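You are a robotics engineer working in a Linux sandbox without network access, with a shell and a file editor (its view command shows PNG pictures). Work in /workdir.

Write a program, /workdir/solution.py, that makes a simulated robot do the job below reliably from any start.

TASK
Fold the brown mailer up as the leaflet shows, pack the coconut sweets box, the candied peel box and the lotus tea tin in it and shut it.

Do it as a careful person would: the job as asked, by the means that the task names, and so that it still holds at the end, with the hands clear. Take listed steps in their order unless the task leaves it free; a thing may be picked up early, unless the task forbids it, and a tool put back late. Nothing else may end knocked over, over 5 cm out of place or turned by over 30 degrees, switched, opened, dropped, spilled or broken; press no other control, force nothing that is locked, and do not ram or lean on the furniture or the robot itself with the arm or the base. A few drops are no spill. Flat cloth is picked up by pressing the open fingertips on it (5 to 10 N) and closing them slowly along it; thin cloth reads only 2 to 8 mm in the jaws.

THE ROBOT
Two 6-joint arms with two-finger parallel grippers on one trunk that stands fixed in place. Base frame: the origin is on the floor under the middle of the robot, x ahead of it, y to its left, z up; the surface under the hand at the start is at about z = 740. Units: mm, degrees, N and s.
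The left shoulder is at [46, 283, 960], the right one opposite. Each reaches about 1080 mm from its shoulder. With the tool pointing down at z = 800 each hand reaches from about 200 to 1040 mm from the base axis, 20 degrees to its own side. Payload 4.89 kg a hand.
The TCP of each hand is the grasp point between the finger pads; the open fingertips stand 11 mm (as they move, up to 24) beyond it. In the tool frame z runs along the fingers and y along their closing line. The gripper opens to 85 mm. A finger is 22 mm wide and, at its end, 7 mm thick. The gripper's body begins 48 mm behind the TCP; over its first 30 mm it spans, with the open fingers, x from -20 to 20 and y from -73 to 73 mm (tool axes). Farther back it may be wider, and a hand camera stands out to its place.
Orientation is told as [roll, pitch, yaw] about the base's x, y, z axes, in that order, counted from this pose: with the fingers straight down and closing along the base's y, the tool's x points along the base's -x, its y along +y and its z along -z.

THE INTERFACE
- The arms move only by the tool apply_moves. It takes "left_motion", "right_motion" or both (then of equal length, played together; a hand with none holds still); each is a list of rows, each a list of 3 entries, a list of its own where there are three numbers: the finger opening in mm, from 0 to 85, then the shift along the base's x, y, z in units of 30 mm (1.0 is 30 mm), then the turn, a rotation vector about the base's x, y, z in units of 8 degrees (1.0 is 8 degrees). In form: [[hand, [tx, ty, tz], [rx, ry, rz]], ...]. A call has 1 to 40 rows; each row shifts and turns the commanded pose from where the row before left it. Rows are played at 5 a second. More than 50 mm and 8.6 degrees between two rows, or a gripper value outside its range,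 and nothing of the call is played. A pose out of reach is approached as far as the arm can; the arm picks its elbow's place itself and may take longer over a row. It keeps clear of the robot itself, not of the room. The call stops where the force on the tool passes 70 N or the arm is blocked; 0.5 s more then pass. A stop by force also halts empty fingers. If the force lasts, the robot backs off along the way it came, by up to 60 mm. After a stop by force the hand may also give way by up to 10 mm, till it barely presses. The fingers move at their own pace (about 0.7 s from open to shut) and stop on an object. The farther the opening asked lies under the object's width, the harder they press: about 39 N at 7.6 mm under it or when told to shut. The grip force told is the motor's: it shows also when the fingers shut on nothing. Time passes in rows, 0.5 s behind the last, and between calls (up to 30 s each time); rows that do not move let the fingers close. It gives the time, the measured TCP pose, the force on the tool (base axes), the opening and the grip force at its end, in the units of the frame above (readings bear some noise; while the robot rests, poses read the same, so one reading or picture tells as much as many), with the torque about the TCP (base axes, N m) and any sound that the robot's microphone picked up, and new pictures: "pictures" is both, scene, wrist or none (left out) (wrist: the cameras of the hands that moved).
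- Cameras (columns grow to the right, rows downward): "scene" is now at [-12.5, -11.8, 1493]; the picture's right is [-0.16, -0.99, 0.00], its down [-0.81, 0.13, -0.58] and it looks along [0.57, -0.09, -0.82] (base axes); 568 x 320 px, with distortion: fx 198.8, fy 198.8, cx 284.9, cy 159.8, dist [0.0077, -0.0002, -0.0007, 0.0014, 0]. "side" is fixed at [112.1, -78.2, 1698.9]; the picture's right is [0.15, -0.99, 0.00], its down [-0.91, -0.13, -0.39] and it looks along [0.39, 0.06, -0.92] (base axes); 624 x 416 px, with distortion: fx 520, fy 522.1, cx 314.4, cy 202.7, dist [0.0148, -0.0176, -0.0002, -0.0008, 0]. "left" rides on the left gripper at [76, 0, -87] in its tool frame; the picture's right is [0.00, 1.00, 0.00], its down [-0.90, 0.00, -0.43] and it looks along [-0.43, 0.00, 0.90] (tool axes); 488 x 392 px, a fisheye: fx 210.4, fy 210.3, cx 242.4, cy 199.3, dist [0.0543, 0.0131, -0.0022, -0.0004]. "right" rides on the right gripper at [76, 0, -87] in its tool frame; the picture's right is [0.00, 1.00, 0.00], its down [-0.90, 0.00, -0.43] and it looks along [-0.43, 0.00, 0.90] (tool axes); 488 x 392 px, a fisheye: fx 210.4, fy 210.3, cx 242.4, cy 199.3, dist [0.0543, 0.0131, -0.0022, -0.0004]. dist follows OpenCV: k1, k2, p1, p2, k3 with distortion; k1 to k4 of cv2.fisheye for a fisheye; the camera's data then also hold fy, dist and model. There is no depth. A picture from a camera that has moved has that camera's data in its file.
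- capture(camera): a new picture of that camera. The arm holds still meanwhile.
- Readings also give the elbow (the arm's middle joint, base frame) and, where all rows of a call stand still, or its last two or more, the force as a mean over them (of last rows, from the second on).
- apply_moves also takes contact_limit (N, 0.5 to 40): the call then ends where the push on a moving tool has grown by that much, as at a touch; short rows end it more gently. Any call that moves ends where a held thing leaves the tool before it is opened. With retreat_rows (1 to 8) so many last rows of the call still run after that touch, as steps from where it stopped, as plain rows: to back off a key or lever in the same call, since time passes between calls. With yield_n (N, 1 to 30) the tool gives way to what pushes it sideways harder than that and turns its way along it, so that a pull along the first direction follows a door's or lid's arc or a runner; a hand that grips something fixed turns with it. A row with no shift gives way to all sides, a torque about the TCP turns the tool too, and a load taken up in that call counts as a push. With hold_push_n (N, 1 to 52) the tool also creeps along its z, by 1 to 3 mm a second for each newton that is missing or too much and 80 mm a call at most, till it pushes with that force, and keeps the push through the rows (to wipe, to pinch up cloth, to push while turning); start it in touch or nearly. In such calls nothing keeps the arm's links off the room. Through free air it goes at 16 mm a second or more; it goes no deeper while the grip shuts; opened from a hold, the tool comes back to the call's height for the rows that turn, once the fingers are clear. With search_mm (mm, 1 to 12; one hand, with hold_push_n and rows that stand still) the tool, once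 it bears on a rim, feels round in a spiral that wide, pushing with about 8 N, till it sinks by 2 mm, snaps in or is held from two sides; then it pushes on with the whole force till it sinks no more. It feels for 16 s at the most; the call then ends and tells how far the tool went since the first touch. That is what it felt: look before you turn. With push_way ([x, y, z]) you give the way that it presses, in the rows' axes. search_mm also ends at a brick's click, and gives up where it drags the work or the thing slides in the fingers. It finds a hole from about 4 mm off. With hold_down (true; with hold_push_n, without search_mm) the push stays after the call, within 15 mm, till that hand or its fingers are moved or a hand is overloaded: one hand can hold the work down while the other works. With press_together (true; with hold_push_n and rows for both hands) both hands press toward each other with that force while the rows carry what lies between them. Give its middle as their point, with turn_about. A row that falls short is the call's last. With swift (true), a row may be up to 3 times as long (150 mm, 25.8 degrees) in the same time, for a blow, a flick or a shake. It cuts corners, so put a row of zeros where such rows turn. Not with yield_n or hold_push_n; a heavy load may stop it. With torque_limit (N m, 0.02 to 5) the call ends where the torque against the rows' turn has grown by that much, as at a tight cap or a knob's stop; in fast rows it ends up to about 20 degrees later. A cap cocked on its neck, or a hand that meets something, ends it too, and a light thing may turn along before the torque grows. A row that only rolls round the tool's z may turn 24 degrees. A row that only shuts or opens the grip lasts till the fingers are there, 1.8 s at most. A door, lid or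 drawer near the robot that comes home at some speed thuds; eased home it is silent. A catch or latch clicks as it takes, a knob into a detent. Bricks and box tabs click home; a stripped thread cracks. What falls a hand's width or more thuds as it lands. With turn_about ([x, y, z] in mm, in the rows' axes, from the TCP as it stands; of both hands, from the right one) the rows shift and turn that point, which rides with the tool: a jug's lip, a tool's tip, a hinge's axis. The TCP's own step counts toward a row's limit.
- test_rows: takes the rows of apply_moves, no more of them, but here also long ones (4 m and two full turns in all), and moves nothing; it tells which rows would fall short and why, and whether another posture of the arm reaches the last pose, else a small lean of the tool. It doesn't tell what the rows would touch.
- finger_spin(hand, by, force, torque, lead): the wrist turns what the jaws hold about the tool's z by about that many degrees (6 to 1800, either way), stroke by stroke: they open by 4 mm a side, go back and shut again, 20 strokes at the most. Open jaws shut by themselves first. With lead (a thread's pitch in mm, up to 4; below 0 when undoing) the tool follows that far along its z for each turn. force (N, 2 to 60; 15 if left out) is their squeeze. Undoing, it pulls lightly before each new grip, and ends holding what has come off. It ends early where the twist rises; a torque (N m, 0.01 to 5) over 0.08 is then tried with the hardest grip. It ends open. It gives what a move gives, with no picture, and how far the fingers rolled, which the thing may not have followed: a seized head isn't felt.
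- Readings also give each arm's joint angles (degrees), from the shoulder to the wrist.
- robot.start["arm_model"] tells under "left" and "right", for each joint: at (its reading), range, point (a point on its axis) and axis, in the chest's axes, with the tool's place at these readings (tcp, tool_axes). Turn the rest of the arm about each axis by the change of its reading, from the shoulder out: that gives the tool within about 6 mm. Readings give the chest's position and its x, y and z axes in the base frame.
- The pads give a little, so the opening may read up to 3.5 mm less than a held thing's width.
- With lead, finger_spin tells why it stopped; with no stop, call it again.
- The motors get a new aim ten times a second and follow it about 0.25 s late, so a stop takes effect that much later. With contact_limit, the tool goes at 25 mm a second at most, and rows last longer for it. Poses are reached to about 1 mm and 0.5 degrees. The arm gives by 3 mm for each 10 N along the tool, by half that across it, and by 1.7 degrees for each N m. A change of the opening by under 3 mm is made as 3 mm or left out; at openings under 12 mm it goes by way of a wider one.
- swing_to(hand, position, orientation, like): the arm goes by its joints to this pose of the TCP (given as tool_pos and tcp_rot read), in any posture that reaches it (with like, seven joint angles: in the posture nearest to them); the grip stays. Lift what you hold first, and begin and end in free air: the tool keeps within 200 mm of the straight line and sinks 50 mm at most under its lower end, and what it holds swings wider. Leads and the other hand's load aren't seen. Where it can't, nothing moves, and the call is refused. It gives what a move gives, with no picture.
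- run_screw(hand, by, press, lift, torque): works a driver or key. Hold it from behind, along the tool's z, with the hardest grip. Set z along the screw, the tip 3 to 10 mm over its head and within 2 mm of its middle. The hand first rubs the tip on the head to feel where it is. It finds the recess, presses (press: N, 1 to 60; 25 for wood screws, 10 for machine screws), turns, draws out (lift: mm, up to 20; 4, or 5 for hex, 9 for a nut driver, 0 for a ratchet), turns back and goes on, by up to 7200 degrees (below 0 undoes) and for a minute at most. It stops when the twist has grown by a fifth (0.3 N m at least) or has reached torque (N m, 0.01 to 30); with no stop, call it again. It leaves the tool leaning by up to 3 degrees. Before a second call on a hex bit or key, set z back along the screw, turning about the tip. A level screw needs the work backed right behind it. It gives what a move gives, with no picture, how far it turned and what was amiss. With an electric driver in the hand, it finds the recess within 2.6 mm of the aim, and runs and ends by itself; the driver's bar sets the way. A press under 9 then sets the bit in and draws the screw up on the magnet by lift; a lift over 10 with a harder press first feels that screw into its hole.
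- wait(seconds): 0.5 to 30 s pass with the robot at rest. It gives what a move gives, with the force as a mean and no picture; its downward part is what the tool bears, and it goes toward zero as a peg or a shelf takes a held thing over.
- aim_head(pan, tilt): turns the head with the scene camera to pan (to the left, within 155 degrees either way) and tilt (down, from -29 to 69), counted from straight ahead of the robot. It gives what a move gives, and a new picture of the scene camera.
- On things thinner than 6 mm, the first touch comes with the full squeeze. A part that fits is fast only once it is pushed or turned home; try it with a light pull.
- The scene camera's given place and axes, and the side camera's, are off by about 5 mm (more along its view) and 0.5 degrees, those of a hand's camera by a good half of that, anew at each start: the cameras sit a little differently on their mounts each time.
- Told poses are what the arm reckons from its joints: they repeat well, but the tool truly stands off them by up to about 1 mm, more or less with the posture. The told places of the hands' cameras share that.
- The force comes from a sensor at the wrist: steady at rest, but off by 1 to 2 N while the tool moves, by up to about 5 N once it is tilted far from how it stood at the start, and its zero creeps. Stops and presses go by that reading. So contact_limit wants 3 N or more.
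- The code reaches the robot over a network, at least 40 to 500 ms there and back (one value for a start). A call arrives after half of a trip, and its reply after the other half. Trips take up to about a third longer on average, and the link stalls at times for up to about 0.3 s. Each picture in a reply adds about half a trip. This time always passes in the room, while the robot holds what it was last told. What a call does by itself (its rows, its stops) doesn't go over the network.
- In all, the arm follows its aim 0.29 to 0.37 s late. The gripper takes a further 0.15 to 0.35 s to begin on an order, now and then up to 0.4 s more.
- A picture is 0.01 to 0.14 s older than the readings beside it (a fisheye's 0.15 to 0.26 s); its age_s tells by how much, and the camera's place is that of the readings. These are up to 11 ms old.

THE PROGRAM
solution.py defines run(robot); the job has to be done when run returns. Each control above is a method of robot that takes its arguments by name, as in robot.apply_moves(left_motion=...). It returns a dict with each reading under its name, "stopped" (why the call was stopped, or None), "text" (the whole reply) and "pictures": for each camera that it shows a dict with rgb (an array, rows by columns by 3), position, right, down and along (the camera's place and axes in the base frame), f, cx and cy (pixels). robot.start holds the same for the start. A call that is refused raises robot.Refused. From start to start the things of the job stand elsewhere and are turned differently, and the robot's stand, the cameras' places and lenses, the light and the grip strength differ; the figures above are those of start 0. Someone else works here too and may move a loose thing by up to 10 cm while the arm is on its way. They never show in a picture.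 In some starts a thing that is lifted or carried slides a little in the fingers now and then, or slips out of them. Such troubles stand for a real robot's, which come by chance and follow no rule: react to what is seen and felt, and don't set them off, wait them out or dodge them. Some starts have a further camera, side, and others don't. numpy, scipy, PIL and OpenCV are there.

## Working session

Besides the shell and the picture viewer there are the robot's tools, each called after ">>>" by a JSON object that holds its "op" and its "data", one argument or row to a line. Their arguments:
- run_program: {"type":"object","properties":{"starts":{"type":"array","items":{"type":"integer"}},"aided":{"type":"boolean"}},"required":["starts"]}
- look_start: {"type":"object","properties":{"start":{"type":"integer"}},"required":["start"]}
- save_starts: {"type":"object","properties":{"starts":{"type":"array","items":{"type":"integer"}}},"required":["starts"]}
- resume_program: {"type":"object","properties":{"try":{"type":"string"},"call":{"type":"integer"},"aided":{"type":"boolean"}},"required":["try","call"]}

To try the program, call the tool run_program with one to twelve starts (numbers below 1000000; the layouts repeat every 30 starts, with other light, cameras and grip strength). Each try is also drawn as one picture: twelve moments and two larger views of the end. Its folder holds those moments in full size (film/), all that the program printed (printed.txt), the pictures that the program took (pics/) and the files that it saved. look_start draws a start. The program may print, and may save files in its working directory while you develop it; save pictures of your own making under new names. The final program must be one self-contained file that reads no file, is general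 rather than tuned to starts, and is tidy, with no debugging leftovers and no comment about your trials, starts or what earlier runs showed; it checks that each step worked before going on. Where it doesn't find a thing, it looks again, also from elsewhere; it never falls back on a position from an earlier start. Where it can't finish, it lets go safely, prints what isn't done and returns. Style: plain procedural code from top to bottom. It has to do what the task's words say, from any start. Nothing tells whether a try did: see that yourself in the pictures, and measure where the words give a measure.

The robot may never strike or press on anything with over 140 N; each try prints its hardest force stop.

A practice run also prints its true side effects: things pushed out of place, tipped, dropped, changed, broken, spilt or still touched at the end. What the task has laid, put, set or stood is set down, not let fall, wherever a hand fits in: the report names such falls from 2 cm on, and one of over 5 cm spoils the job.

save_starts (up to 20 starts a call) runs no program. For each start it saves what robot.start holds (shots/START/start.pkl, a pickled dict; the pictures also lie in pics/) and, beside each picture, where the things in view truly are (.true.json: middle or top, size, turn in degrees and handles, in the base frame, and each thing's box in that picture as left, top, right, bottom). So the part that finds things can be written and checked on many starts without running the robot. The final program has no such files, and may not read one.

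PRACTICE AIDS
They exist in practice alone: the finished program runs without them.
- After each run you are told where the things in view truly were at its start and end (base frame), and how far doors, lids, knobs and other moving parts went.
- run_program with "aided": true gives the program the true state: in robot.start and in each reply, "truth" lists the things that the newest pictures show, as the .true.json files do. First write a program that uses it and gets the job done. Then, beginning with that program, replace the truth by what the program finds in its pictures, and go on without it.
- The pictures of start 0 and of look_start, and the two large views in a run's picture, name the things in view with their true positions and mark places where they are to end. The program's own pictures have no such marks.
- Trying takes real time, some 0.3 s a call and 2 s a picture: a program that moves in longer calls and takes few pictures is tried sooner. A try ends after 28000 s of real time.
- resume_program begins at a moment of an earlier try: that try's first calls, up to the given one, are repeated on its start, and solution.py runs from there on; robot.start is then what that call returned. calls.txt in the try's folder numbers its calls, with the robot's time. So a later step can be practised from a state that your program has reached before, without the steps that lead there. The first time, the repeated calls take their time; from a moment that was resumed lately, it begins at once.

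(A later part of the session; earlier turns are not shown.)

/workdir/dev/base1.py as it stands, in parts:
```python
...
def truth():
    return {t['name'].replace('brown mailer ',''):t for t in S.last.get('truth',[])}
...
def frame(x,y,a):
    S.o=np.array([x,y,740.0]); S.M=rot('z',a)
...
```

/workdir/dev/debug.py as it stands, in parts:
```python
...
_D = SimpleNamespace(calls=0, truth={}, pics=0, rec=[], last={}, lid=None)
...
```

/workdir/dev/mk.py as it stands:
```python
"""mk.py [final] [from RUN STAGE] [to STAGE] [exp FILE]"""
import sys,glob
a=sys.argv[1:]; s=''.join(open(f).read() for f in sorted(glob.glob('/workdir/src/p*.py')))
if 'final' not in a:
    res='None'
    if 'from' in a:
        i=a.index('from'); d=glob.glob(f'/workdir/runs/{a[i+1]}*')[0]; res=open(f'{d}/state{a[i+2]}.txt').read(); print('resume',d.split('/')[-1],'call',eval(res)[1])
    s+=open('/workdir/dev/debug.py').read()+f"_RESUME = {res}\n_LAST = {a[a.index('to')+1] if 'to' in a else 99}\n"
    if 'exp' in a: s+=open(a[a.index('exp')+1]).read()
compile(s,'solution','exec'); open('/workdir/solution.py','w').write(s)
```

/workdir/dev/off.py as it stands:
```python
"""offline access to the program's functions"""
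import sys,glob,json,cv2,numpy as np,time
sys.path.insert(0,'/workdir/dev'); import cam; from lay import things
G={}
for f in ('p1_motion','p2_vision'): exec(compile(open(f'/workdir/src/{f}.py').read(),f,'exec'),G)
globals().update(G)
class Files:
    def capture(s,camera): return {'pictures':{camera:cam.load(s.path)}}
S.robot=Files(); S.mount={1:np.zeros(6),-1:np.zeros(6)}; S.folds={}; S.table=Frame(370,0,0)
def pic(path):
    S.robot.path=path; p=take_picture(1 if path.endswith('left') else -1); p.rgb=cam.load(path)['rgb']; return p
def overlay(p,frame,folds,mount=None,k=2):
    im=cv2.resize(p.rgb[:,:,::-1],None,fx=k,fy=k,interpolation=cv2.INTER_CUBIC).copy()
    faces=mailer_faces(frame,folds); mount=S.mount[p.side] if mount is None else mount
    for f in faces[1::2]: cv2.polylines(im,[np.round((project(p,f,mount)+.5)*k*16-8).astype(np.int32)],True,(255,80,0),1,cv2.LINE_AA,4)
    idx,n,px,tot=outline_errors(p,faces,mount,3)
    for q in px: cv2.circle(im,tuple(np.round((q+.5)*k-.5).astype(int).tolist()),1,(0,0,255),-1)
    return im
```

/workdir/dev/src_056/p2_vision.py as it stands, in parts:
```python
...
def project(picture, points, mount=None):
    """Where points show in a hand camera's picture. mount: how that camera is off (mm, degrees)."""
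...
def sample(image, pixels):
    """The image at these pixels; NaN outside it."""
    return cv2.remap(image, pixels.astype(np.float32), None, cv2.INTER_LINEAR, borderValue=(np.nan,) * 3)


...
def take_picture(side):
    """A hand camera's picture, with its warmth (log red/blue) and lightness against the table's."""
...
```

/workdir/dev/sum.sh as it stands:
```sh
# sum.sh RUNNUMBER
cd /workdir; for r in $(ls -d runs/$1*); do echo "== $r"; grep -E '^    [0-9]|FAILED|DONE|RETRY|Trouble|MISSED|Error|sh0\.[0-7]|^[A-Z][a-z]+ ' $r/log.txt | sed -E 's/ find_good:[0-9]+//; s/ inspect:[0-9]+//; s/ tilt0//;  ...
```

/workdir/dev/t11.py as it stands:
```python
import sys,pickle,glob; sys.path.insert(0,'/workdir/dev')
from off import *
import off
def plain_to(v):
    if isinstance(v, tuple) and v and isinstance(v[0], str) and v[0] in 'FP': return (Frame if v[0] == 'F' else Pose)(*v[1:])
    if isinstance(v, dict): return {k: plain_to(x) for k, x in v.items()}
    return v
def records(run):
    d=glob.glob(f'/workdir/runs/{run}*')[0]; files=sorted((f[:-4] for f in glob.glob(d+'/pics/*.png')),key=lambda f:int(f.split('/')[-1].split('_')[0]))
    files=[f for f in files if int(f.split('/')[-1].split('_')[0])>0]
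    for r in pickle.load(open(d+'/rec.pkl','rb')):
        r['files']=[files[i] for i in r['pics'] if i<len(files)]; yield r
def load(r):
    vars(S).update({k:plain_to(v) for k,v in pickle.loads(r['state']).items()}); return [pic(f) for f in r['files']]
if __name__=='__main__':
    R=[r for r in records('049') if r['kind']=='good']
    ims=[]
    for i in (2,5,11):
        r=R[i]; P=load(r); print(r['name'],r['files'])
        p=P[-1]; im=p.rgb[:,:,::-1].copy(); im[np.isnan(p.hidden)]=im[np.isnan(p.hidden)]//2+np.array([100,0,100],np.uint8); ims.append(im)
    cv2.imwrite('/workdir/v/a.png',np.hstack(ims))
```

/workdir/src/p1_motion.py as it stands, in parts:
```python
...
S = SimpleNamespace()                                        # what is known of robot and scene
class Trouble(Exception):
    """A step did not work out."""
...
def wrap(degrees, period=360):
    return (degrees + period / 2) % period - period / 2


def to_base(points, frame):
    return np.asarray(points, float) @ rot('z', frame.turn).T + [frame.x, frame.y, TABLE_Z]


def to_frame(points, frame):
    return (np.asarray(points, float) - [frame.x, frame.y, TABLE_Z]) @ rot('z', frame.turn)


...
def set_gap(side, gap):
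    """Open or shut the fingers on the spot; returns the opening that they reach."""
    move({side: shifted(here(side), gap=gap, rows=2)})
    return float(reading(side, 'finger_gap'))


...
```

```bash
cd /workdir && cat > dev/t19.py <<'EOF'
import sys; sys.path.insert(0,'/workdir/dev')
from t11 import *
R=list(records('058_start64'))
r=R[-1]; P=load(r)
T=[t for t in json.load(open(glob.glob('/workdir/shots/4/pics/*scene.true.json')[0]))['things'] if t['name']=='leaflet']
print(T)
d=glob.glob('/workdir/runs/058_start64/pics/*.png')
best=[]
for r in R:
    if r['kind']!='good' : continue
    P=load(r)
    for p in P: best.append((p.position[0]+0*p.position[2],p))
P=load(R[0])
ims=[]
for p in P[:2]+P[-2:]:
    a,b=np.meshgrid(np.arange(300,0,-.5),np.arange(220,-220,-.5),indexing='ij')
    pts=to_base(np.stack([445+a*np.sin(np.radians(20)),b,a*np.cos(np.radians(20))],-1),S.table)
    ims.append(np.nan_to_num(sample(p.rgb[:,:,::-1].astype(np.float32),project(p,pts))).astype(np.uint8))
cv2.imwrite('/workdir/v/a.png',np.vstack([np.hstack(ims[:2]),np.hstack(ims[2:])]))
EOF
python3 dev/t19.py
```

```text
[{'name': 'leaflet', 'centre': [792.0, 48.0, 873.0], 'size': [420.0, 193.0, 265.0], 'yaw': -89.0, 'tilt': 0, 'foot_top_z': [740.0, 1005.0], 'box': [259, 38, 371, 123]}]
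```

View /workdir/v/a.png

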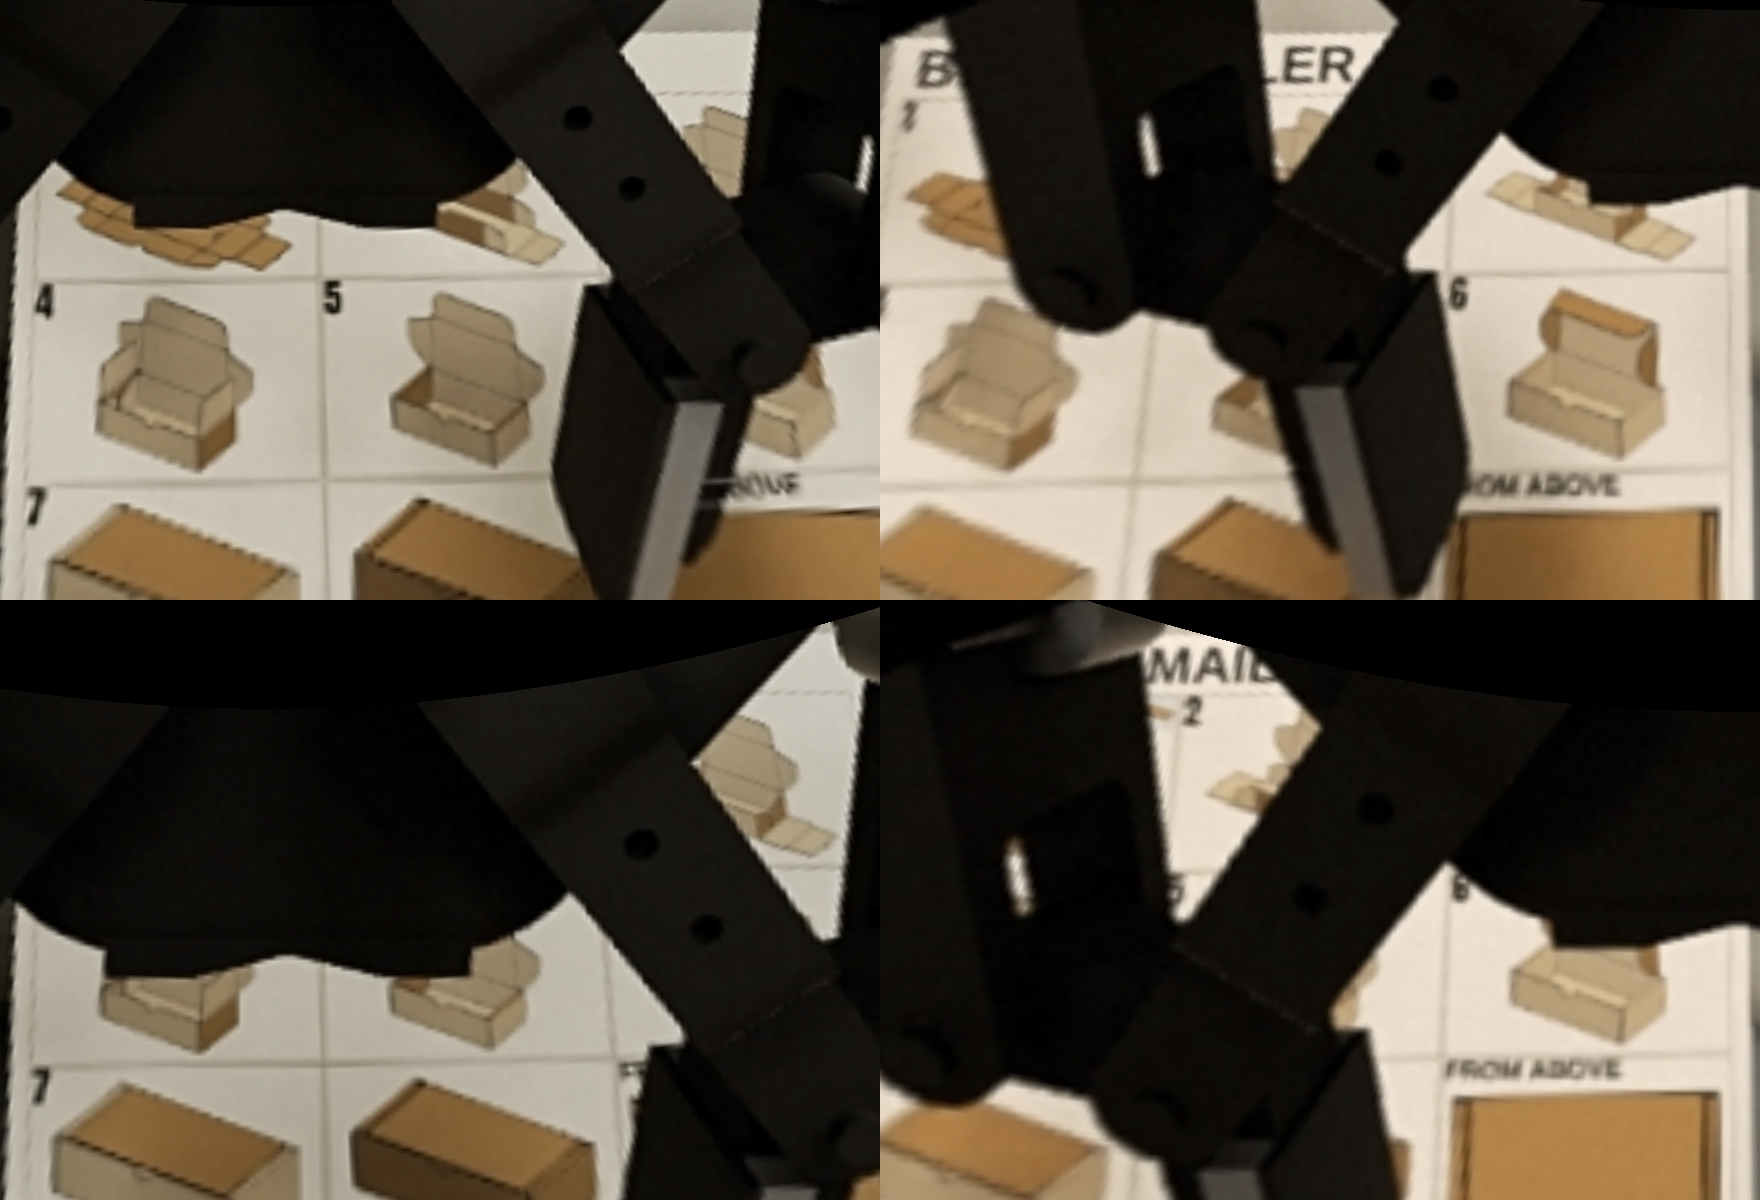

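```bash
cd /workdir && cat > dev/e3.py <<'EOF'

_carry, _dropped = carry, set()
def carry(grasp, way, step):
    f = sys._getframe(1)
    if f.f_code.co_name == 'pack' and f.f_locals['name'] not in _dropped:
        name = f.f_locals['name']; _dropped.add(name)
        seed = int(abs(S.table.x * 1000 + S.table.y * 77)) + len(name)
        v = np.random.default_rng(seed).uniform(25, 112) * grasp.side
        a, b = way[3], way[4]; k = np.clip((v - a.p[1]) / (b.p[1] - a.p[1]), 0, 1)
        _carry(grasp, way[:4] + [a._replace(p=a.p * (1 - k) + b.p * k)], step)
        set_gap(grasp.side, grasp.width + 8); set_gap(grasp.side, 0); take_picture(grasp.side)
        t = _D.truth.get(name)
        print('FORCED', name[:4], 'v', round(v), t and (np.round(to_frame(t['centre'], S.frame)).tolist(), t['tilt'], round(wrap(t['yaw'] - S.frame.turn, 180))))
        raise Trouble('it slipped out of the fingers')
    return _carry(grasp, way, step)
EOF
python3 dev/mk.py exp dev/e3.py; sed -i "s/FAILED|DONE|RETRY/FAILED|FORCED|DONE|RETRY/" dev/sum.sh
```

```text
(no output)
```

>>> {"op": "run_program", "data": {
  "starts": [54,55,56,58,59,60],
  "aided": true
}}

```text
start 54: the program ran to its end; ended at 735 s after 361 calls; force stops 0; side effects: none; picture: runs/060_start54/film.png
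truly, at the start (base frame, mm): brown mailer middle [497.0, -14.0, 741.0], turned -96.0 degrees; coconut sweets box middle [672.0, 166.0, 751.0], turned -99.0 degrees; brown mailer inside top [501.0, -15.0, 743.0], turned -96.0 degrees; candied peel box middle [593.0, -337.0, 750.0], turned -134.0 degrees; lotus tea tin middle [578.0, -244.0, 752.0], turned -123.0 degrees; filter housing middle [546.0, -428.0, 807.0], turned -90.0 degrees; brown mailer left inner wall middle [516.0, 163.0, 741.0], turned to -0.0 degrees (shut 90.0, open 0.0); filter housing middle [651.0, -428.0, 807.0], turned -90.0 degrees; brown mailer left wall top middle [513.0, 135.0, 741.0], turned to -0.0 degrees (shut 90.0, open 0.0); brown mailer left outer wall middle [510.0, 105.0, 741.0], turned to -0.0 degrees (shut 90.0, open 0.0); filter housing middle [441.0, -428.0, 807.0], turned -90.0 degrees; brown mailer left back ear middle [582.0, 88.0, 741.0], turned to 0.0 degrees (shut 90.0, open 0.0); brown mailer left front ear middle [435.0, 104.0, 741.0], turned to -0.0 degrees (shut 90.0, open 0.0); brown mailer left lid wing middle [657.0, 70.0, 741.0], turned to 0.0 degrees (shut 90.0, open 0.0); brown mailer right inner wall middle [478.0, -192.0, 741.0], turned to 0.0 degrees (shut 90.0, open 0.0); brown mailer back wall middle [572.0, -23.0, 741.0], turned to -0.0 degrees (shut 90.0, open 0.0)
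truly, at the end (base frame, mm): brown mailer middle [495.0, -42.0, 741.0], turned -83.0 degrees; coconut sweets box middle [480.0, 20.0, 761.0], turned -171.0 degrees; brown mailer inside top [499.0, -41.0, 743.0], turned -83.0 degrees; candied peel box middle [488.0, -57.0, 753.0], turned 28.0 degrees; lotus tea tin middle [508.0, -94.0, 755.0], turned -108.0 degrees; brown mailer right wall top middle [505.0, -131.0, 794.0], turned to 93.3 degrees (shut 90.0, open 0.0); brown mailer left wall top middle [485.0, 48.0, 794.0], turned to 91.4 degrees (shut 90.0, open 0.0); brown mailer right lid wing middle [502.0, -121.0, 784.0], turned to 96.6 degrees (shut 90.0, open 0.0); brown mailer left lid wing middle [483.0, 38.0, 784.0], turned to 93.7 degrees (shut 90.0, open 0.0); brown mailer right outer wall middle [506.0, -135.0, 768.0], turned to 89.5 degrees (shut 90.0, open 0.0); brown mailer left back ear middle [512.0, 51.0, 766.0], turned to 89.4 degrees (shut 90.0, open 0.0); brown mailer left outer wall middle [484.0, 51.0, 768.0], turned to 89.5 degrees (shut 90.0, open 0.0); brown mailer right inner wall middle [505.0, -127.0, 768.0], turned to 85.9 degrees (shut 90.0, open 0.0); brown mailer left inner wall middle [485.0, 44.0, 769.0], turned to 87.8 degrees (shut 90.0, open 0.0); brown mailer right back ear middle [532.0, -128.0, 766.0], turned to 89.4 degrees (shut 90.0, open 0.0); brown mailer right front ear middle [478.0, -134.0, 766.0], turned to 89.4 degrees (shut 90.0, open 0.0)
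truly, parts that move: brown mailer left inner wall turns from 90 (shut) to 0 (open) degrees: -0 at the start, -0 to 104.2 on the way, 87.8 at the end; brown mailer left wall top turns from 90 (shut) to 0 (open) degrees: -0 at the start, -0.5 to 91.6 on the way, 91.4 at the end; brown mailer left outer wall turns from 90 (shut) to 0 (open) degrees: -0 at the start, -0.1 to 90.5 on the way, 89.5 at the end; brown mailer left back ear turns from 90 (shut) to 0 (open) degrees: 0 at the start, -22.5 to 140.2 on the way, 89.4 at the end; brown mailer left front ear turns from 90 (shut) to 0 (open) degrees: -0 at the start, -14.3 to 144.7 on the way, 89.4 at the end; brown mailer left lid wing turns from 90 (shut) to 0 (open) degrees: 0 at the start, 0 to 158.8 on the way, 93.7 at the end; brown mailer right inner wall turns from 90 (shut) to 0 (open) degrees: 0 at the start, 0 to 99 on the way, 85.9 at the end; brown mailer back wall turns from 90 (shut) to 0 (open) degrees: -0 at the start, -0 to 146 on the way, 91.4 at the end

start 55: the program ran to its end; ended at 814 s after 401 calls; force stops 0; side effects: none; picture: runs/060_start55/film.png
truly, at the start (base frame, mm): brown mailer middle [570.0, 54.0, 741.0], turned -100.0 degrees; coconut sweets box middle [618.0, 325.0, 751.0], turned 143.0 degrees; brown mailer inside top [574.0, 53.0, 743.0], turned -100.0 degrees; candied peel box middle [532.0, -205.0, 750.0], turned -4.0 degrees; lotus tea tin middle [708.0, -189.0, 752.0], turned -164.0 degrees; brown mailer left inner wall middle [600.0, 230.0, 741.0], turned to -0.0 degrees (shut 90.0, open 0.0); brown mailer left wall top middle [595.0, 202.0, 741.0], turned to -0.0 degrees (shut 90.0, open 0.0); brown mailer left outer wall middle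 [590.0, 172.0, 741.0], turned to -0.0 degrees (shut 90.0, open 0.0); brown mailer left front ear middle [516.0, 176.0, 741.0], turned to -0.0 degrees (shut 90.0, open 0.0); filter housing middle [646.0, -328.0, 807.0], turned -90.0 degrees; brown mailer left back ear middle [662.0, 151.0, 741.0], turned to 0.0 degrees (shut 90.0, open 0.0); filter housing middle [541.0, -328.0, 807.0], turned -90.0 degrees; drip plate middle [543.0, 451.0, 747.0], turned -90.0 degrees; filter housing middle [751.0, -328.0, 807.0], turned -90.0 degrees; domed lid middle [433.0, 438.0, 758.0], turned -90.0 degrees; brown mailer left lid wing middle [735.0, 128.0, 741.0], turned to 0.0 degrees (shut 90.0, open 0.0)
truly, at the end (base frame, mm): brown mailer middle [566.0, 59.0, 741.0], turned -86.0 degrees; coconut sweets box middle [553.0, 104.0, 754.0], turned -177.0 degrees; brown mailer inside top [570.0, 59.0, 743.0], turned -86.0 degrees; candied peel box middle [558.0, 12.0, 769.0], turned -1.0 degrees; lotus tea tin middle [595.0, 12.0, 755.0], turned -155.0 degrees; brown mailer right wall top middle [572.0, -31.0, 795.0], turned to 87.2 degrees (shut 90.0, open 0.0); brown mailer left wall top middle [561.0, 149.0, 795.0], turned to 84.2 degrees (shut 90.0, open 0.0); brown mailer right lid wing middle [569.0, -22.0, 785.0], turned to 94.0 degrees (shut 90.0, open 0.0); brown mailer left lid wing middle [559.0, 139.0, 785.0], turned to 94.3 degrees (shut 90.0, open 0.0); brown mailer right outer wall middle [572.0, -34.0, 768.0], turned to 89.5 degrees (shut 90.0, open 0.0); brown mailer right inner wall middle [572.0, -27.0, 769.0], turned to 92.0 degrees (shut 90.0, open 0.0); brown mailer left outer wall middle [561.0, 152.0, 768.0], turned to 89.5 degrees (shut 90.0, open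 0.0); brown mailer left back ear middle [588.0, 151.0, 766.0], turned to 89.4 degrees (shut 90.0, open 0.0); brown mailer left inner wall middle [561.0, 145.0, 769.0], turned to 95.0 degrees (shut 90.0, open 0.0); brown mailer right back ear middle [599.0, -29.0, 766.0], turned to 89.4 degrees (shut 90.0, open 0.0); brown mailer right front ear middle [544.0, -33.0, 766.0], turned to 89.4 degrees (shut 90.0, open 0.0)
truly, parts that move: brown mailer left inner wall turns from 90 (shut) to 0 (open) degrees: -0 at the start, -0 to 106.2 on the way, 95 at the end; brown mailer left wall top turns from 90 (shut) to 0 (open) degrees: -0 at the start, -0.6 to 88.1 on the way, 84.2 at the end; brown mailer left outer wall turns from 90 (shut) to 0 (open) degrees: -0 at the start, -0.3 to 90.4 on the way, 89.5 at the end; brown mailer left front ear turns from 90 (shut) to 0 (open) degrees: -0 at the start, -1.5 to 144.7 on the way, 89.4 at the end; brown mailer left back ear turns from 90 (shut) to 0 (open) degrees: 0 at the start, -23.8 to 136.8 on the way, 89.4 at the end; brown mailer left lid wing turns from 90 (shut) to 0 (open) degrees: 0 at the start, -1.3 to 160.9 on the way, 94.3 at the end; brown mailer right back ear turns from 90 (shut) to 0 (open) degrees: 0 at the start, -23.8 to 142.1 on the way, 89.4 at the end; brown mailer right lid wing turns from 90 (shut) to 0 (open) degrees: 0 at the start, 0 to 159.5 on the way, 94 at the end

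start 56: the program ran to its end; ended at 760 s after 415 calls; force stops 0; side effects: none; picture: runs/060_start56/film.png
truly, at the start (base frame, mm): brown mailer middle [511.0, -62.0, 741.0], turned -105.0 degrees; coconut sweets box middle [646.0, 203.0, 751.0], turned -109.0 degrees; brown mailer inside top [515.0, -63.0, 743.0], turned -105.0 degrees; candied peel box middle [750.0, -348.0, 750.0], turned 168.0 degrees; lotus tea tin middle [624.0, -323.0, 752.0], turned -127.0 degrees; filter housing middle [596.0, -428.0, 807.0], turned -90.0 degrees; filter housing middle [701.0, -428.0, 807.0], turned -90.0 degrees; filter housing middle [491.0, -428.0, 807.0], turned -90.0 degrees; yellow end piece middle [581.0, -508.0, 747.0], turned -90.0 degrees; yellow end piece middle [671.0, -508.0, 747.0], turned -90.0 degrees; yellow end piece middle [491.0, -508.0, 747.0], turned -90.0 degrees; brown mailer left inner wall middle [558.0, 111.0, 741.0], turned to -0.0 degrees (shut 90.0, open 0.0); red sealing ring middle [554.0, -634.0, 760.0], turned -90.0 degrees; brown mailer left wall top middle [551.0, 83.0, 741.0], turned to -0.0 degrees (shut 90.0, open 0.0); brown mailer left back ear middle [612.0, 26.0, 741.0], turned to 0.0 degrees (shut 90.0, open 0.0); brown mailer left outer wall middle [543.0, 54.0, 741.0], turned to -0.0 degrees (shut 90.0, open 0.0)
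truly, at the end (base frame, mm): brown mailer middle [526.0, 15.0, 741.0], turned -91.0 degrees; coconut sweets box middle [646.0, 203.0, 751.0], turned -109.0 degrees; brown mailer inside top [530.0, 15.0, 743.0], turned -91.0 degrees; candied peel box middle [750.0, -348.0, 750.0], turned 168.0 degrees; lotus tea tin middle [624.0, -323.0, 752.0], turned -127.0 degrees; brown mailer right lid wing middle [572.0, -87.0, 842.0], turned to 1.2 degrees (shut 90.0, open 0.0); brown mailer tuck flap middle [574.0, 15.0, 912.0], turned to 0.7 degrees (shut 90.0, open 0.0); brown mailer left lid wing middle [576.0, 116.0, 842.0], turned to -0.8 degrees (shut 90.0, open 0.0); brown mailer right inner wall middle [524.0, -85.0, 795.0], turned to 77.0 degrees (shut 90.0, open 0.0); brown mailer right wall top middle [524.0, -111.0, 787.0], turned to 40.4 degrees (shut 90.0, open 0.0); brown mailer left wall top middle [527.0, 105.0, 795.0], turned to 87.2 degrees (shut 90.0, open 0.0); brown mailer lid middle [574.0, 15.0, 842.0], turned to -0.5 degrees (shut 90.0, open 0.0); brown mailer left outer wall middle [527.0, 109.0, 768.0], turned to 89.5 degrees (shut 90.0, open 0.0); brown mailer left inner wall middle [527.0, 102.0, 769.0], turned to 92.0 degrees (shut 90.0, open 0.0); brown mailer right outer wall middle [524.0, -95.0, 763.0], turned to 52.0 degrees (shut 90.0, open 0.0); brown mailer right back ear middle [552.0, -76.0, 766.0], turned to 86.6 degrees (shut 90.0, open 0.0)
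truly, parts that move: brown mailer left inner wall turns from 90 (shut) to 0 (open) degrees: -0 at the start, -0 to 104.6 on the way, 92 at the end; brown mailer left wall top turns from 90 (shut) to 0 (open) degrees: -0 at the start, -0.5 to 88.8 on the way, 87.2 at the end; brown mailer left back ear turns from 90 (shut) to 0 (open) degrees: 0 at the start, -17.8 to 141.1 on the way, 89.4 at the end; brown mailer left outer wall turns from 90 (shut) to 0 (open) degrees: -0 at the start, -0.1 to 90.4 on the way, 89.5 at the end; brown mailer right lid wing turns from 90 (shut) to 0 (open) degrees: 0 at the start, 0 to 1.5 on the way, 1.2 at the end; brown mailer lid turns from 90 (shut) to 0 (open) degrees: -0 at the start, -1.2 to 6.8 on the way, -0.5 at the end; brown mailer back wall turns from 90 (shut) to 0 (open) degrees: -0 at the start, -0 to 144.2 on the way, 90.7 at the end; brown mailer tuck flap turns from 90 (shut) to 0 (open) degrees: -0 at the start, -0 to 1.6 on the way, 0.7 at the end

start 58: the program ran to its end; ended at 766 s after 451 calls; force stops 0; side effects: none; picture: runs/060_start58/film.png
truly, at the start (base frame, mm): brown mailer middle [419.0, 56.0, 741.0], turned -98.0 degrees; coconut sweets box middle [605.0, 248.0, 751.0], turned 115.0 degrees; brown mailer inside top [423.0, 56.0, 743.0], turned -98.0 degrees; candied peel box middle [600.0, -238.0, 750.0], turned -50.0 degrees; lotus tea tin middle [493.0, -183.0, 752.0], turned -46.0 degrees; filter housing middle [496.0, -328.0, 807.0], turned -90.0 degrees; filter housing middle [601.0, -328.0, 807.0], turned -90.0 degrees; brown mailer left lid wing middle [581.0, 136.0, 741.0], turned to 0.0 degrees (shut 90.0, open 0.0); filter housing middle [391.0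, -328.0, 807.0], turned -90.0 degrees; leaflet middle [798.0, 60.0, 873.0], turned -90.0 degrees; brown mailer left back ear middle [507.0, 156.0, 741.0], turned to 0.0 degrees (shut 90.0, open 0.0); brown mailer left inner wall middle [443.0, 233.0, 741.0], turned to -0.0 degrees (shut 90.0, open 0.0); brown mailer lid middle [567.0, 36.0, 741.0], turned to -0.0 degrees (shut 90.0, open 0.0); brown mailer left wall top middle [439.0, 205.0, 741.0], turned to -0.0 degrees (shut 90.0, open 0.0); brown mailer tuck flap middle [637.0, 26.0, 741.0], turned to -0.0 degrees (shut 90.0, open 0.0); brown mailer left outer wall middle [435.0, 175.0, 741.0], turned to -0.0 degrees (shut 90.0, open 0.0)
truly, at the end (base frame, mm): brown mailer middle [510.0, 56.0, 741.0], turned -90.0 degrees; coconut sweets box middle [609.0, 252.0, 751.0], turned -180.0 degrees; brown mailer inside top [514.0, 56.0, 743.0], turned -90.0 degrees; candied peel box middle [600.0, -238.0, 750.0], turned -50.0 degrees; lotus tea tin middle [491.0, -120.0, 752.0], turned 2.0 degrees; brown mailer tuck flap middle [558.0, 56.0, 912.0], turned to 0.9 degrees (shut 90.0, open 0.0); brown mailer left lid wing middle [559.0, 157.0, 842.0], turned to 0.0 degrees (shut 90.0, open 0.0); brown mailer right lid wing middle [559.0, -45.0, 842.0], turned to 0.0 degrees (shut 90.0, open 0.0); leaflet middle [798.0, 60.0, 873.0], turned -90.0 degrees; brown mailer lid middle [559.0, 56.0, 842.0], turned to 1.1 degrees (shut 90.0, open 0.0); brown mailer left wall top middle [510.0, 146.0, 794.0], turned to 93.9 degrees (shut 90.0, open 0.0); brown mailer right wall top middle [510.0, -34.0, 794.0], turned to 94.3 degrees (shut 90.0, open 0.0); brown mailer left back ear middle [538.0, 146.0, 767.0], turned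 to 89.4 degrees (shut 90.0, open 0.0); brown mailer right back ear middle [538.0, -34.0, 767.0], turned to 89.4 degrees (shut 90.0, open 0.0); filter housing middle [601.0, -328.0, 807.0], turned -90.0 degrees; brown mailer left outer wall middle [510.0, 150.0, 768.0], turned to 89.5 degrees (shut 90.0, open 0.0)
truly, parts that move: brown mailer left lid wing turns from 90 (shut) to 0 (open) degrees: 0 at the start, 0 to 0 on the way, 0 at the end; brown mailer left back ear turns from 90 (shut) to 0 (open) degrees: 0 at the start, -24.9 to 139.4 on the way, 89.4 at the end; brown mailer left inner wall turns from 90 (shut) to 0 (open) degrees: -0 at the start, -0 to 110.1 on the way, 85.3 at the end; brown mailer lid turns from 90 (shut) to 0 (open) degrees: -0 at the start, -0 to 6.6 on the way, 1.1 at the end; brown mailer left wall top turns from 90 (shut) to 0 (open) degrees: -0 at the start, -0.7 to 96.1 on the way, 93.9 at the end; brown mailer tuck flap turns from 90 (shut) to 0 (open) degrees: -0 at the start, -0 to 1.6 on the way, 0.9 at the end; brown mailer left outer wall turns from 90 (shut) to 0 (open) degrees: -0 at the start, -0.5 to 90.5 on the way, 89.5 at the end; brown mailer right lid wing turns from 90 (shut) to 0 (open) degrees: 0 at the start, 0 to 0 on the way, 0 at the end

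start 59: the program ran to its end; ended at 556 s after 346 calls; force stops 0; side effects: none; picture: runs/060_start59/film.png
truly, at the start (base frame, mm): brown mailer middle [521.0, -11.0, 741.0], turned -105.0 degrees; coconut sweets box middle [622.0, 247.0, 751.0], turned 154.0 degrees; brown mailer inside top [525.0, -12.0, 743.0], turned -105.0 degrees; candied peel box middle [596.0, -264.0, 750.0], turned 10.0 degrees; lotus tea tin middle [729.0, -227.0, 752.0], turned 29.0 degrees; filter housing middle [596.0, -428.0, 807.0], turned -90.0 degrees; filter housing middle [491.0, -428.0, 807.0], turned -90.0 degrees; filter housing middle [701.0, -428.0, 807.0], turned -90.0 degrees; brown mailer right inner wall middle [476.0, -184.0, 741.0], turned to 0.0 degrees (shut 90.0, open 0.0); brown mailer right wall top middle [483.0, -156.0, 741.0], turned to -0.0 degrees (shut 90.0, open 0.0); brown mailer right back ear middle [565.0, -137.0, 741.0], turned to 0.0 degrees (shut 90.0, open 0.0); brown mailer right lid wing middle [641.0, -146.0, 741.0], turned to 0.0 degrees (shut 90.0, open 0.0); brown mailer right outer wall middle [491.0, -127.0, 741.0], turned to -0.0 degrees (shut 90.0, open 0.0); brown mailer left inner wall middle [566.0, 162.0, 741.0], turned to -0.0 degrees (shut 90.0, open 0.0); brown mailer left wall top middle [559.0, 134.0, 741.0], turned to -0.0 degrees (shut 90.0, open 0.0); brown mailer left outer wall middle [551.0, 105.0, 741.0], turned to -0.0 degrees (shut 90.0, open 0.0)
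truly, at the end (base frame, mm): brown mailer middle [527.0, -44.0, 741.0], turned -90.0 degrees; coconut sweets box middle [515.0, 65.0, 758.0], turned 180.0 degrees; brown mailer inside top [531.0, -44.0, 743.0], turned -90.0 degrees; candied peel box middle [643.0, -277.0, 750.0], turned 0.0 degrees; lotus tea tin middle [524.0, -107.0, 755.0], turned 24.0 degrees; brown mailer tuck flap middle [576.0, -44.0, 912.0], turned to 0.9 degrees (shut 90.0, open 0.0); brown mailer left lid wing middle [577.0, 57.0, 842.0], turned to -0.2 degrees (shut 90.0, open 0.0); brown mailer right lid wing middle [576.0, -145.0, 842.0], turned to 0.0 degrees (shut 90.0, open 0.0); brown mailer lid middle [577.0, -44.0, 842.0], turned to 0.9 degrees (shut 90.0, open 0.0); brown mailer left wall top middle [527.0, 46.0, 795.0], turned to 85.9 degrees (shut 90.0, open 0.0); brown mailer right wall top middle [527.0, -134.0, 794.0], turned to 94.8 degrees (shut 90.0, open 0.0); brown mailer left inner wall middle [527.0, 42.0, 769.0], turned to 93.3 degrees (shut 90.0, open 0.0); brown mailer left outer wall middle [527.0, 49.0, 768.0], turned to 89.5 degrees (shut 90.0, open 0.0); brown mailer left front ear middle [499.0, 46.0, 767.0], turned to 89.4 degrees (shut 90.0, open 0.0); brown mailer right outer wall middle [527.0, -138.0, 768.0], turned to 89.5 degrees (shut 90.0, open 0.0); brown mailer right front ear middle [499.0, -134.0, 767.0], turned to 89.4 degrees (shut 90.0, open 0.0)
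truly, parts that move: brown mailer right inner wall turns from 90 (shut) to 0 (open) degrees: 0 at the start, 0 to 110.6 on the way, 84.4 at the end; brown mailer right wall top turns from 90 (shut) to 0 (open) degrees: -0 at the start, -0 to 98.3 on the way, 94.8 at the end; brown mailer right back ear turns from 90 (shut) to 0 (open) degrees: 0 at the start, -26.4 to 141.6 on the way, 89.4 at the end; brown mailer right lid wing turns from 90 (shut) to 0 (open) degrees: 0 at the start, 0 to 0 on the way, 0 at the end; brown mailer right outer wall turns from 90 (shut) to 0 (open) degrees: -0 at the start, -0.3 to 90.3 on the way, 89.5 at the end; brown mailer left inner wall turns from 90 (shut) to 0 (open) degrees: -0 at the start, -0 to 110.2 on the way, 93.3 at the end; brown mailer left wall top turns from 90 (shut) to 0 (open) degrees: -0 at the start, -0.6 to 92.6 on the way, 85.9 at the end; brown mailer left outer wall turns from 90 (shut) to 0 (open) degrees: -0 at the start, -0 to 90.4 on the way, 89.5 at the end

start 60: the program ran to its end; ended at 680 s after 360 calls; force stops 0; side effects: none; picture: runs/060_start60/film.png
truly, at the start (base frame, mm): brown mailer middle [441.0, -40.0, 741.0], turned -87.0 degrees; coconut sweets box middle [439.0, 266.0, 751.0], turned -151.0 degrees; brown mailer inside top [445.0, -40.0, 743.0], turned -87.0 degrees; candied peel box middle [508.0, -287.0, 750.0], turned 49.0 degrees; lotus tea tin middle [658.0, -246.0, 752.0], turned 50.0 degrees; filter housing middle [496.0, -378.0, 807.0], turned -90.0 degrees; filter housing middle [601.0, -378.0, 807.0], turned -90.0 degrees; filter housing middle [391.0, -378.0, 807.0], turned -90.0 degrees; yellow end piece middle [571.0, -458.0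, 747.0], turned -90.0 degrees; yellow end piece middle [481.0, -458.0, 747.0], turned -90.0 degrees; brown mailer left inner wall middle [432.0, 138.0, 741.0], turned to -0.0 degrees (shut 90.0, open 0.0); brown mailer left back ear middle [509.0, 74.0, 741.0], turned to 0.0 degrees (shut 90.0, open 0.0); brown mailer left wall top middle [433.0, 109.0, 741.0], turned to -0.0 degrees (shut 90.0, open 0.0); brown mailer left lid wing middle [585.0, 68.0, 741.0], turned to 0.0 degrees (shut 90.0, open 0.0); brown mailer left outer wall middle [435.0, 80.0, 741.0], turned to -0.0 degrees (shut 90.0, open 0.0); yellow end piece middle [391.0, -458.0, 747.0], turned -90.0 degrees
truly, at the end (base frame, mm): brown mailer middle [493.0, 11.0, 741.0], turned -83.0 degrees; coconut sweets box middle [476.0, 55.0, 754.0], turned -174.0 degrees; brown mailer inside top [497.0, 11.0, 743.0], turned -83.0 degrees; candied peel box middle [485.0, -29.0, 778.0], turned -170.0 degrees; lotus tea tin middle [506.0, -35.0, 755.0], turned 46.0 degrees; brown mailer right wall top middle [504.0, -79.0, 795.0], turned to 88.6 degrees (shut 90.0, open 0.0); brown mailer left wall top middle [483.0, 100.0, 795.0], turned to 88.5 degrees (shut 90.0, open 0.0); brown mailer right lid wing middle [499.0, -70.0, 789.0], turned to 93.1 degrees (shut 90.0, open 0.0); brown mailer left lid wing middle [480.0, 90.0, 789.0], turned to 94.4 degrees (shut 90.0, open 0.0); brown mailer right outer wall middle [504.0, -82.0, 768.0], turned to 89.5 degrees (shut 90.0, open 0.0); brown mailer right inner wall middle [503.0, -75.0, 769.0], turned to 90.6 degrees (shut 90.0, open 0.0); brown mailer left back ear middle [510.0, 104.0, 766.0], turned to 89.4 degrees (shut 90.0, open 0.0); brown mailer left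 outer wall middle [482.0, 104.0, 768.0], turned to 89.5 degrees (shut 90.0, open 0.0); brown mailer right back ear middle [531.0, -75.0, 766.0], turned to 89.4 degrees (shut 90.0, open 0.0); brown mailer left inner wall middle [483.0, 97.0, 769.0], turned to 90.7 degrees (shut 90.0, open 0.0); brown mailer right front ear middle [476.0, -82.0, 767.0], turned to 89.4 degrees (shut 90.0, open 0.0)
truly, parts that move: brown mailer left inner wall turns from 90 (shut) to 0 (open) degrees: -0 at the start, -0 to 103.5 on the way, 90.7 at the end; brown mailer left back ear turns from 90 (shut) to 0 (open) degrees: 0 at the start, -23.3 to 141.7 on the way, 89.4 at the end; brown mailer left wall top turns from 90 (shut) to 0 (open) degrees: -0 at the start, -0.5 to 90.3 on the way, 88.5 at the end; brown mailer left lid wing turns from 90 (shut) to 0 (open) degrees: 0 at the start, 0 to 160.2 on the way, 94.4 at the end; brown mailer left outer wall turns from 90 (shut) to 0 (open) degrees: -0 at the start, -1.1 to 90.4 on the way, 89.5 at the end; brown mailer right lid wing turns from 90 (shut) to 0 (open) degrees: 0 at the start, 0 to 158.1 on the way, 93.1 at the end; brown mailer right back ear turns from 90 (shut) to 0 (open) degrees: 0 at the start, -23.3 to 142.9 on the way, 89.4 at the end; brown mailer tuck flap turns from 90 (shut) to 0 (open) degrees: -0 at the start, -0 to 117.6 on the way, 102.2 at the end
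```

```bash
cd /workdir && for r in runs/060*; do echo == $r; sed -n '/STAGE 11/,$p' $r/log.txt | grep -vE 'look |jaws|STAGE|pick_up sc0.[89]|is_packed sc0.[0-2]|While.*slipped' | cut -c1-140 | head -22; done
```

```text
== runs/060_start54
    0 MOVED 228 pack:1173 lotus t [-1.0, 0.0, -69.0] tilt 0
FORCED lotu v -28 ([2.0, -27.0, 15.0], 0, 60)
  lotu 240 is_packed sc0.93 at[3,-27],0 err(0.3,0.3,0) z15 tilt0
RETRY is_packed ('lotus tea tin',) 241 LBE=89 LIW=88 LOW=90 LWT=92 RIW=85 ROW=90 RWT=94 box[-1,0],-0
  lotu 253 is_packed sc0.84 at[4,-51],0 err(0.7,2.2,0) z15 tilt0
    0 MOVED 265 pack:1173 coconut [1.0, -17.0, -62.0] tilt 90
FORCED coco v 79 ([-10.0, 62.0, 21.0], 90, 3)
  coco 277 is_packed sc0.70 at[-8,64],12 err(1.5,2.9,9) z21 tilt90
    0 MOVED 289 pack:1173 candied [-1.0, 20.0, -68.0] tilt 0
FORCED cand v -36 ([-10.0, -15.0, 13.0], 0, 22)
  cand 301 is_packed sc0.93 at[-7,-15],22 err(3.0,0.1,0) z13 tilt0
DONE LBE=89 LIW=88 LLW=94 LOW=90 LWT=91 RBE=89 RFE=89 RIW=86 RLW=97 ROW=90 RWT=93 box[-1,0],0 LID (79.2, 99.0) t 733.7
== runs/060_start55
    0 MOVED 281 pack:1173 lotus t [0.0, 8.0, -68.0] tilt 0
FORCED lotu v -63 ([-1.0, -55.0, 15.0], 0, 14)
  lotu 293 is_packed sc0.93 at[1,-56],-0 err(2.3,-0.0,0) z15 tilt0
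    0 MOVED 305 pack:1173 coconut [-1.0, 0.0, -68.0] tilt 0
FORCED coco v 44 ([-13.0, 43.0, 14.0], 0, 0)
  coco 317 is_packed sc0.91 at[-11,44],2 err(1.8,0.1,2) z14 tilt0
    0 MOVED 329 pack:1173 candied [0.0, 2.0, -44.0] tilt 0
FORCED cand v -46 ([-11.0, -46.0, 37.0], 0, 4)
  cand 341 is_packed sc0.75 at[-8,-48],4 err(3.5,-2.7,-0) z37 tilt0
    0 MOVED 368 hold_side_wall:896<crease_tuck_flap:914 lotus t [26.0, 6.0, 0.0] tilt 0
DONE LBE=89 LIW=95 LLW=94 LOW=90 LWT=84 RBE=89 RFE=89 RIW=92 RLW=94 ROW=90 RWT=87 box[-1,-1],0 LID (77.9, 99.9) t 813.5
== runs/060_start56
== runs/060_start58
    0 MOVED 239 pack:1173 lotus t [-8.0, -75.0, -71.0] tilt 180
FORCED lotu v -103 ([-19.0, -177.0, 12.0], 180, 2)
  lotu 260 locate sc0.76 at[322,198],0 err(133.0,369.5,0) z12 tilt180 MISSED
  lotu 264 locate sc0.66 at[283,199],0 err(93.9,370.8,0) z12 tilt180 MISSED
  lotu 268 locate sc0.85 at[187,-172],0 err(-0.4,-0.1,0) z12 tilt180
RETRY is_packed ('lotus tea tin',) 268 LBE=89 LIW=85 LOW=90 LWT=94 RBE=89 RWT=94 box[0,-1],0
  lotu 271 pick_up sc0.32 at[188,-171],0 err(0.1,0.4,0) z12 tilt180 MISSED
While trying to pack the lotus tea tin: the lotus tea tin is no longer there.
  lotu 290 locate sc0.76 at[322,198],0 err(133.0,369.5,0) z12 tilt180 MISSED
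  lotu 294 locate sc0.65 at[283,199],0 err(93.9,370.8,0) z12 tilt180 MISSED
  lotu 298 locate sc0.85 at[187,-172],0 err(-0.4,-0.1,0) z12 tilt180
RETRY is_packed ('lotus tea tin',) 298 LBE=89 LIW=85 LOW=90 LWT=94 RBE=89 RWT=94 box[0,0],-0
  lotu 301 pick_up sc0.31 at[188,-171],0 err(0.1,0.4,0) z12 tilt180 MISSED
While trying to pack the lotus tea tin: the lotus tea tin is no longer there.
  lotu 320 locate sc0.76 at[322,198],0 err(133.0,369.5,0) z12 tilt180 MISSED
  lotu 324 locate sc0.66 at[283,199],0 err(93.9,370.8,0) z12 tilt180 MISSED
  lotu 328 locate sc0.88 at[187,-172],0 err(-0.4,-0.1,0) z12 tilt180
RETRY is_packed ('lotus tea tin',) 328 LBE=89 LIW=85 LOW=90 LWT=94 RBE=89 RWT=94 box[0,-1],0
  lotu 331 pick_up sc0.29 at[188,-171],0 err(0.1,0.4,0) z12 tilt180 MISSED
While trying to pack the lotus tea tin: the lotus tea tin is no longer there.
  lotu 350 locate sc0.76 at[322,198],0 err(133.0,369.5,0) z12 tilt180 MISSED
  lotu 354 locate sc0.67 at[283,199],0 err(93.9,370.8,0) z12 tilt180 MISSED
== runs/060_start59
    0 MOVED 241 pack:1173 lotus t [2.0, 1.0, -69.0] tilt 0
FORCED lotu v -64 ([-3.0, -63.0, 15.0], 0, 24)
  lotu 253 is_packed sc0.81 at[-2,-60],-0 err(1.0,3.3,0) z15 tilt0
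    0 MOVED 265 pack:1173 coconut [0.0, 18.0, -65.0] tilt 90
FORCED coco v 91 ([-12.0, 109.0, 18.0], 90, 0)
  coco 277 is_packed sc0.43 at[-2,-60],-24 err(10.1,-169.0,-24) z18 tilt90 MISSED
  coco 281 is_packed sc0.46 at[-11,-55],-28 err(1.1,-164.5,-28) z18 tilt90 MISSED
  coco 286 locate sc0.68 at[385,199],78 err(271.6,86.3,78) z18 tilt90 MISSED
  coco 290 locate sc0.75 at[385,198],76 err(271.6,84.8,76) z18 tilt90 MISSED
  coco 294 locate sc0.62 at[393,84],84 err(279.6,-29.2,84) z18 tilt90 MISSED
  coco 298 locate sc0.66 at[388,-10],-82 err(275.5,-122.2,-82) z18 tilt90 MISSED
RETRY is_packed ('coconut sweets box',) 298 LFE=89 LIW=93 LOW=90 LWT=86 RFE=89 ROW=90 RWT=95 box[0,0],0
  coco 301 pick_up sc0.62 at[406,228],38 err(292.6,115.7,38) z18 tilt90 MISSED
  coco 304 pick_up sc0.72 at[445,214],-54 err(331.5,101.8,-54) z18 tilt90 MISSED
  coco 307 pick_up sc0.64 at[426,193],-16 err(312.8,80.0,-16) z18 tilt90 MISSED
  coco 310 pick_up sc0.65 at[407,184],-88 err(293.9,71.9,-88) z18 tilt90 MISSED
    311 t518 pick_up:1056<move_aside:1115 {l: [-26,15,37],r: [0,0,0]} g56.0,85.0 LBE=89 RBE=89 RFE=89 RIW=84 ROW=90 RWT=95 box[0,0],0 
    312 t519 pick_up:1057<move_aside:1115 {l: [-6,1,2],r: [0,0,0]} g56.3,85.0 LBE=89 RBE=89 RFE=89 RIW=84 ROW=90 RWT=95 box[0,0],0 STOP stop
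While trying to pack the coconut sweets box: the fingers came down on the coconut sweets box.
  coco 322 is_packed sc0.44 at[-5,-68],74 err(7.3,-176.7,74) z18 tilt90 MISSED
  coco 326 is_packed sc0.46 at[-10,-56],-28 err(2.8,-164.7,-28) z18 tilt90 MISSED
  coco 331 locate sc0.45 at[65,118],84 err(-47.5,3.9,84) z18 tilt90 MISSED
== runs/060_start60
    0 MOVED 240 pack:1173 lotus t [1.0, -1.0, -68.0] tilt 0
FORCED lotu v -45 ([0.0, -48.0, 15.0], 0, 40)
  lotu 252 is_packed sc0.89 at[1,-47],0 err(0.6,1.1,0) z15 tilt0
    0 MOVED 264 pack:1173 coconut [0.0, -39.0, -69.0] tilt 180
FORCED coco v 84 ([-12.0, 46.0, 14.0], 180, 0)
  coco 276 is_packed sc0.93 at[-12,45],-2 err(-0.3,-0.7,-2) z14 tilt180
    0 MOVED 288 pack:1173 candied [-2.0, 2.0, -44.0] tilt 0
FORCED cand v -39 ([-11.0, -39.0, 37.0], 0, 6)
  cand 300 is_packed sc0.79 at[-8,-42],8 err(2.6,-2.7,2) z37 tilt0
DONE LBE=89 LIW=91 LLW=94 LOW=90 LWT=88 RBE=89 RFE=89 RIW=91 RLW=93 ROW=90 RWT=89 box[-1,0],-0 LID (72.8, 102.2) t 679.7
```

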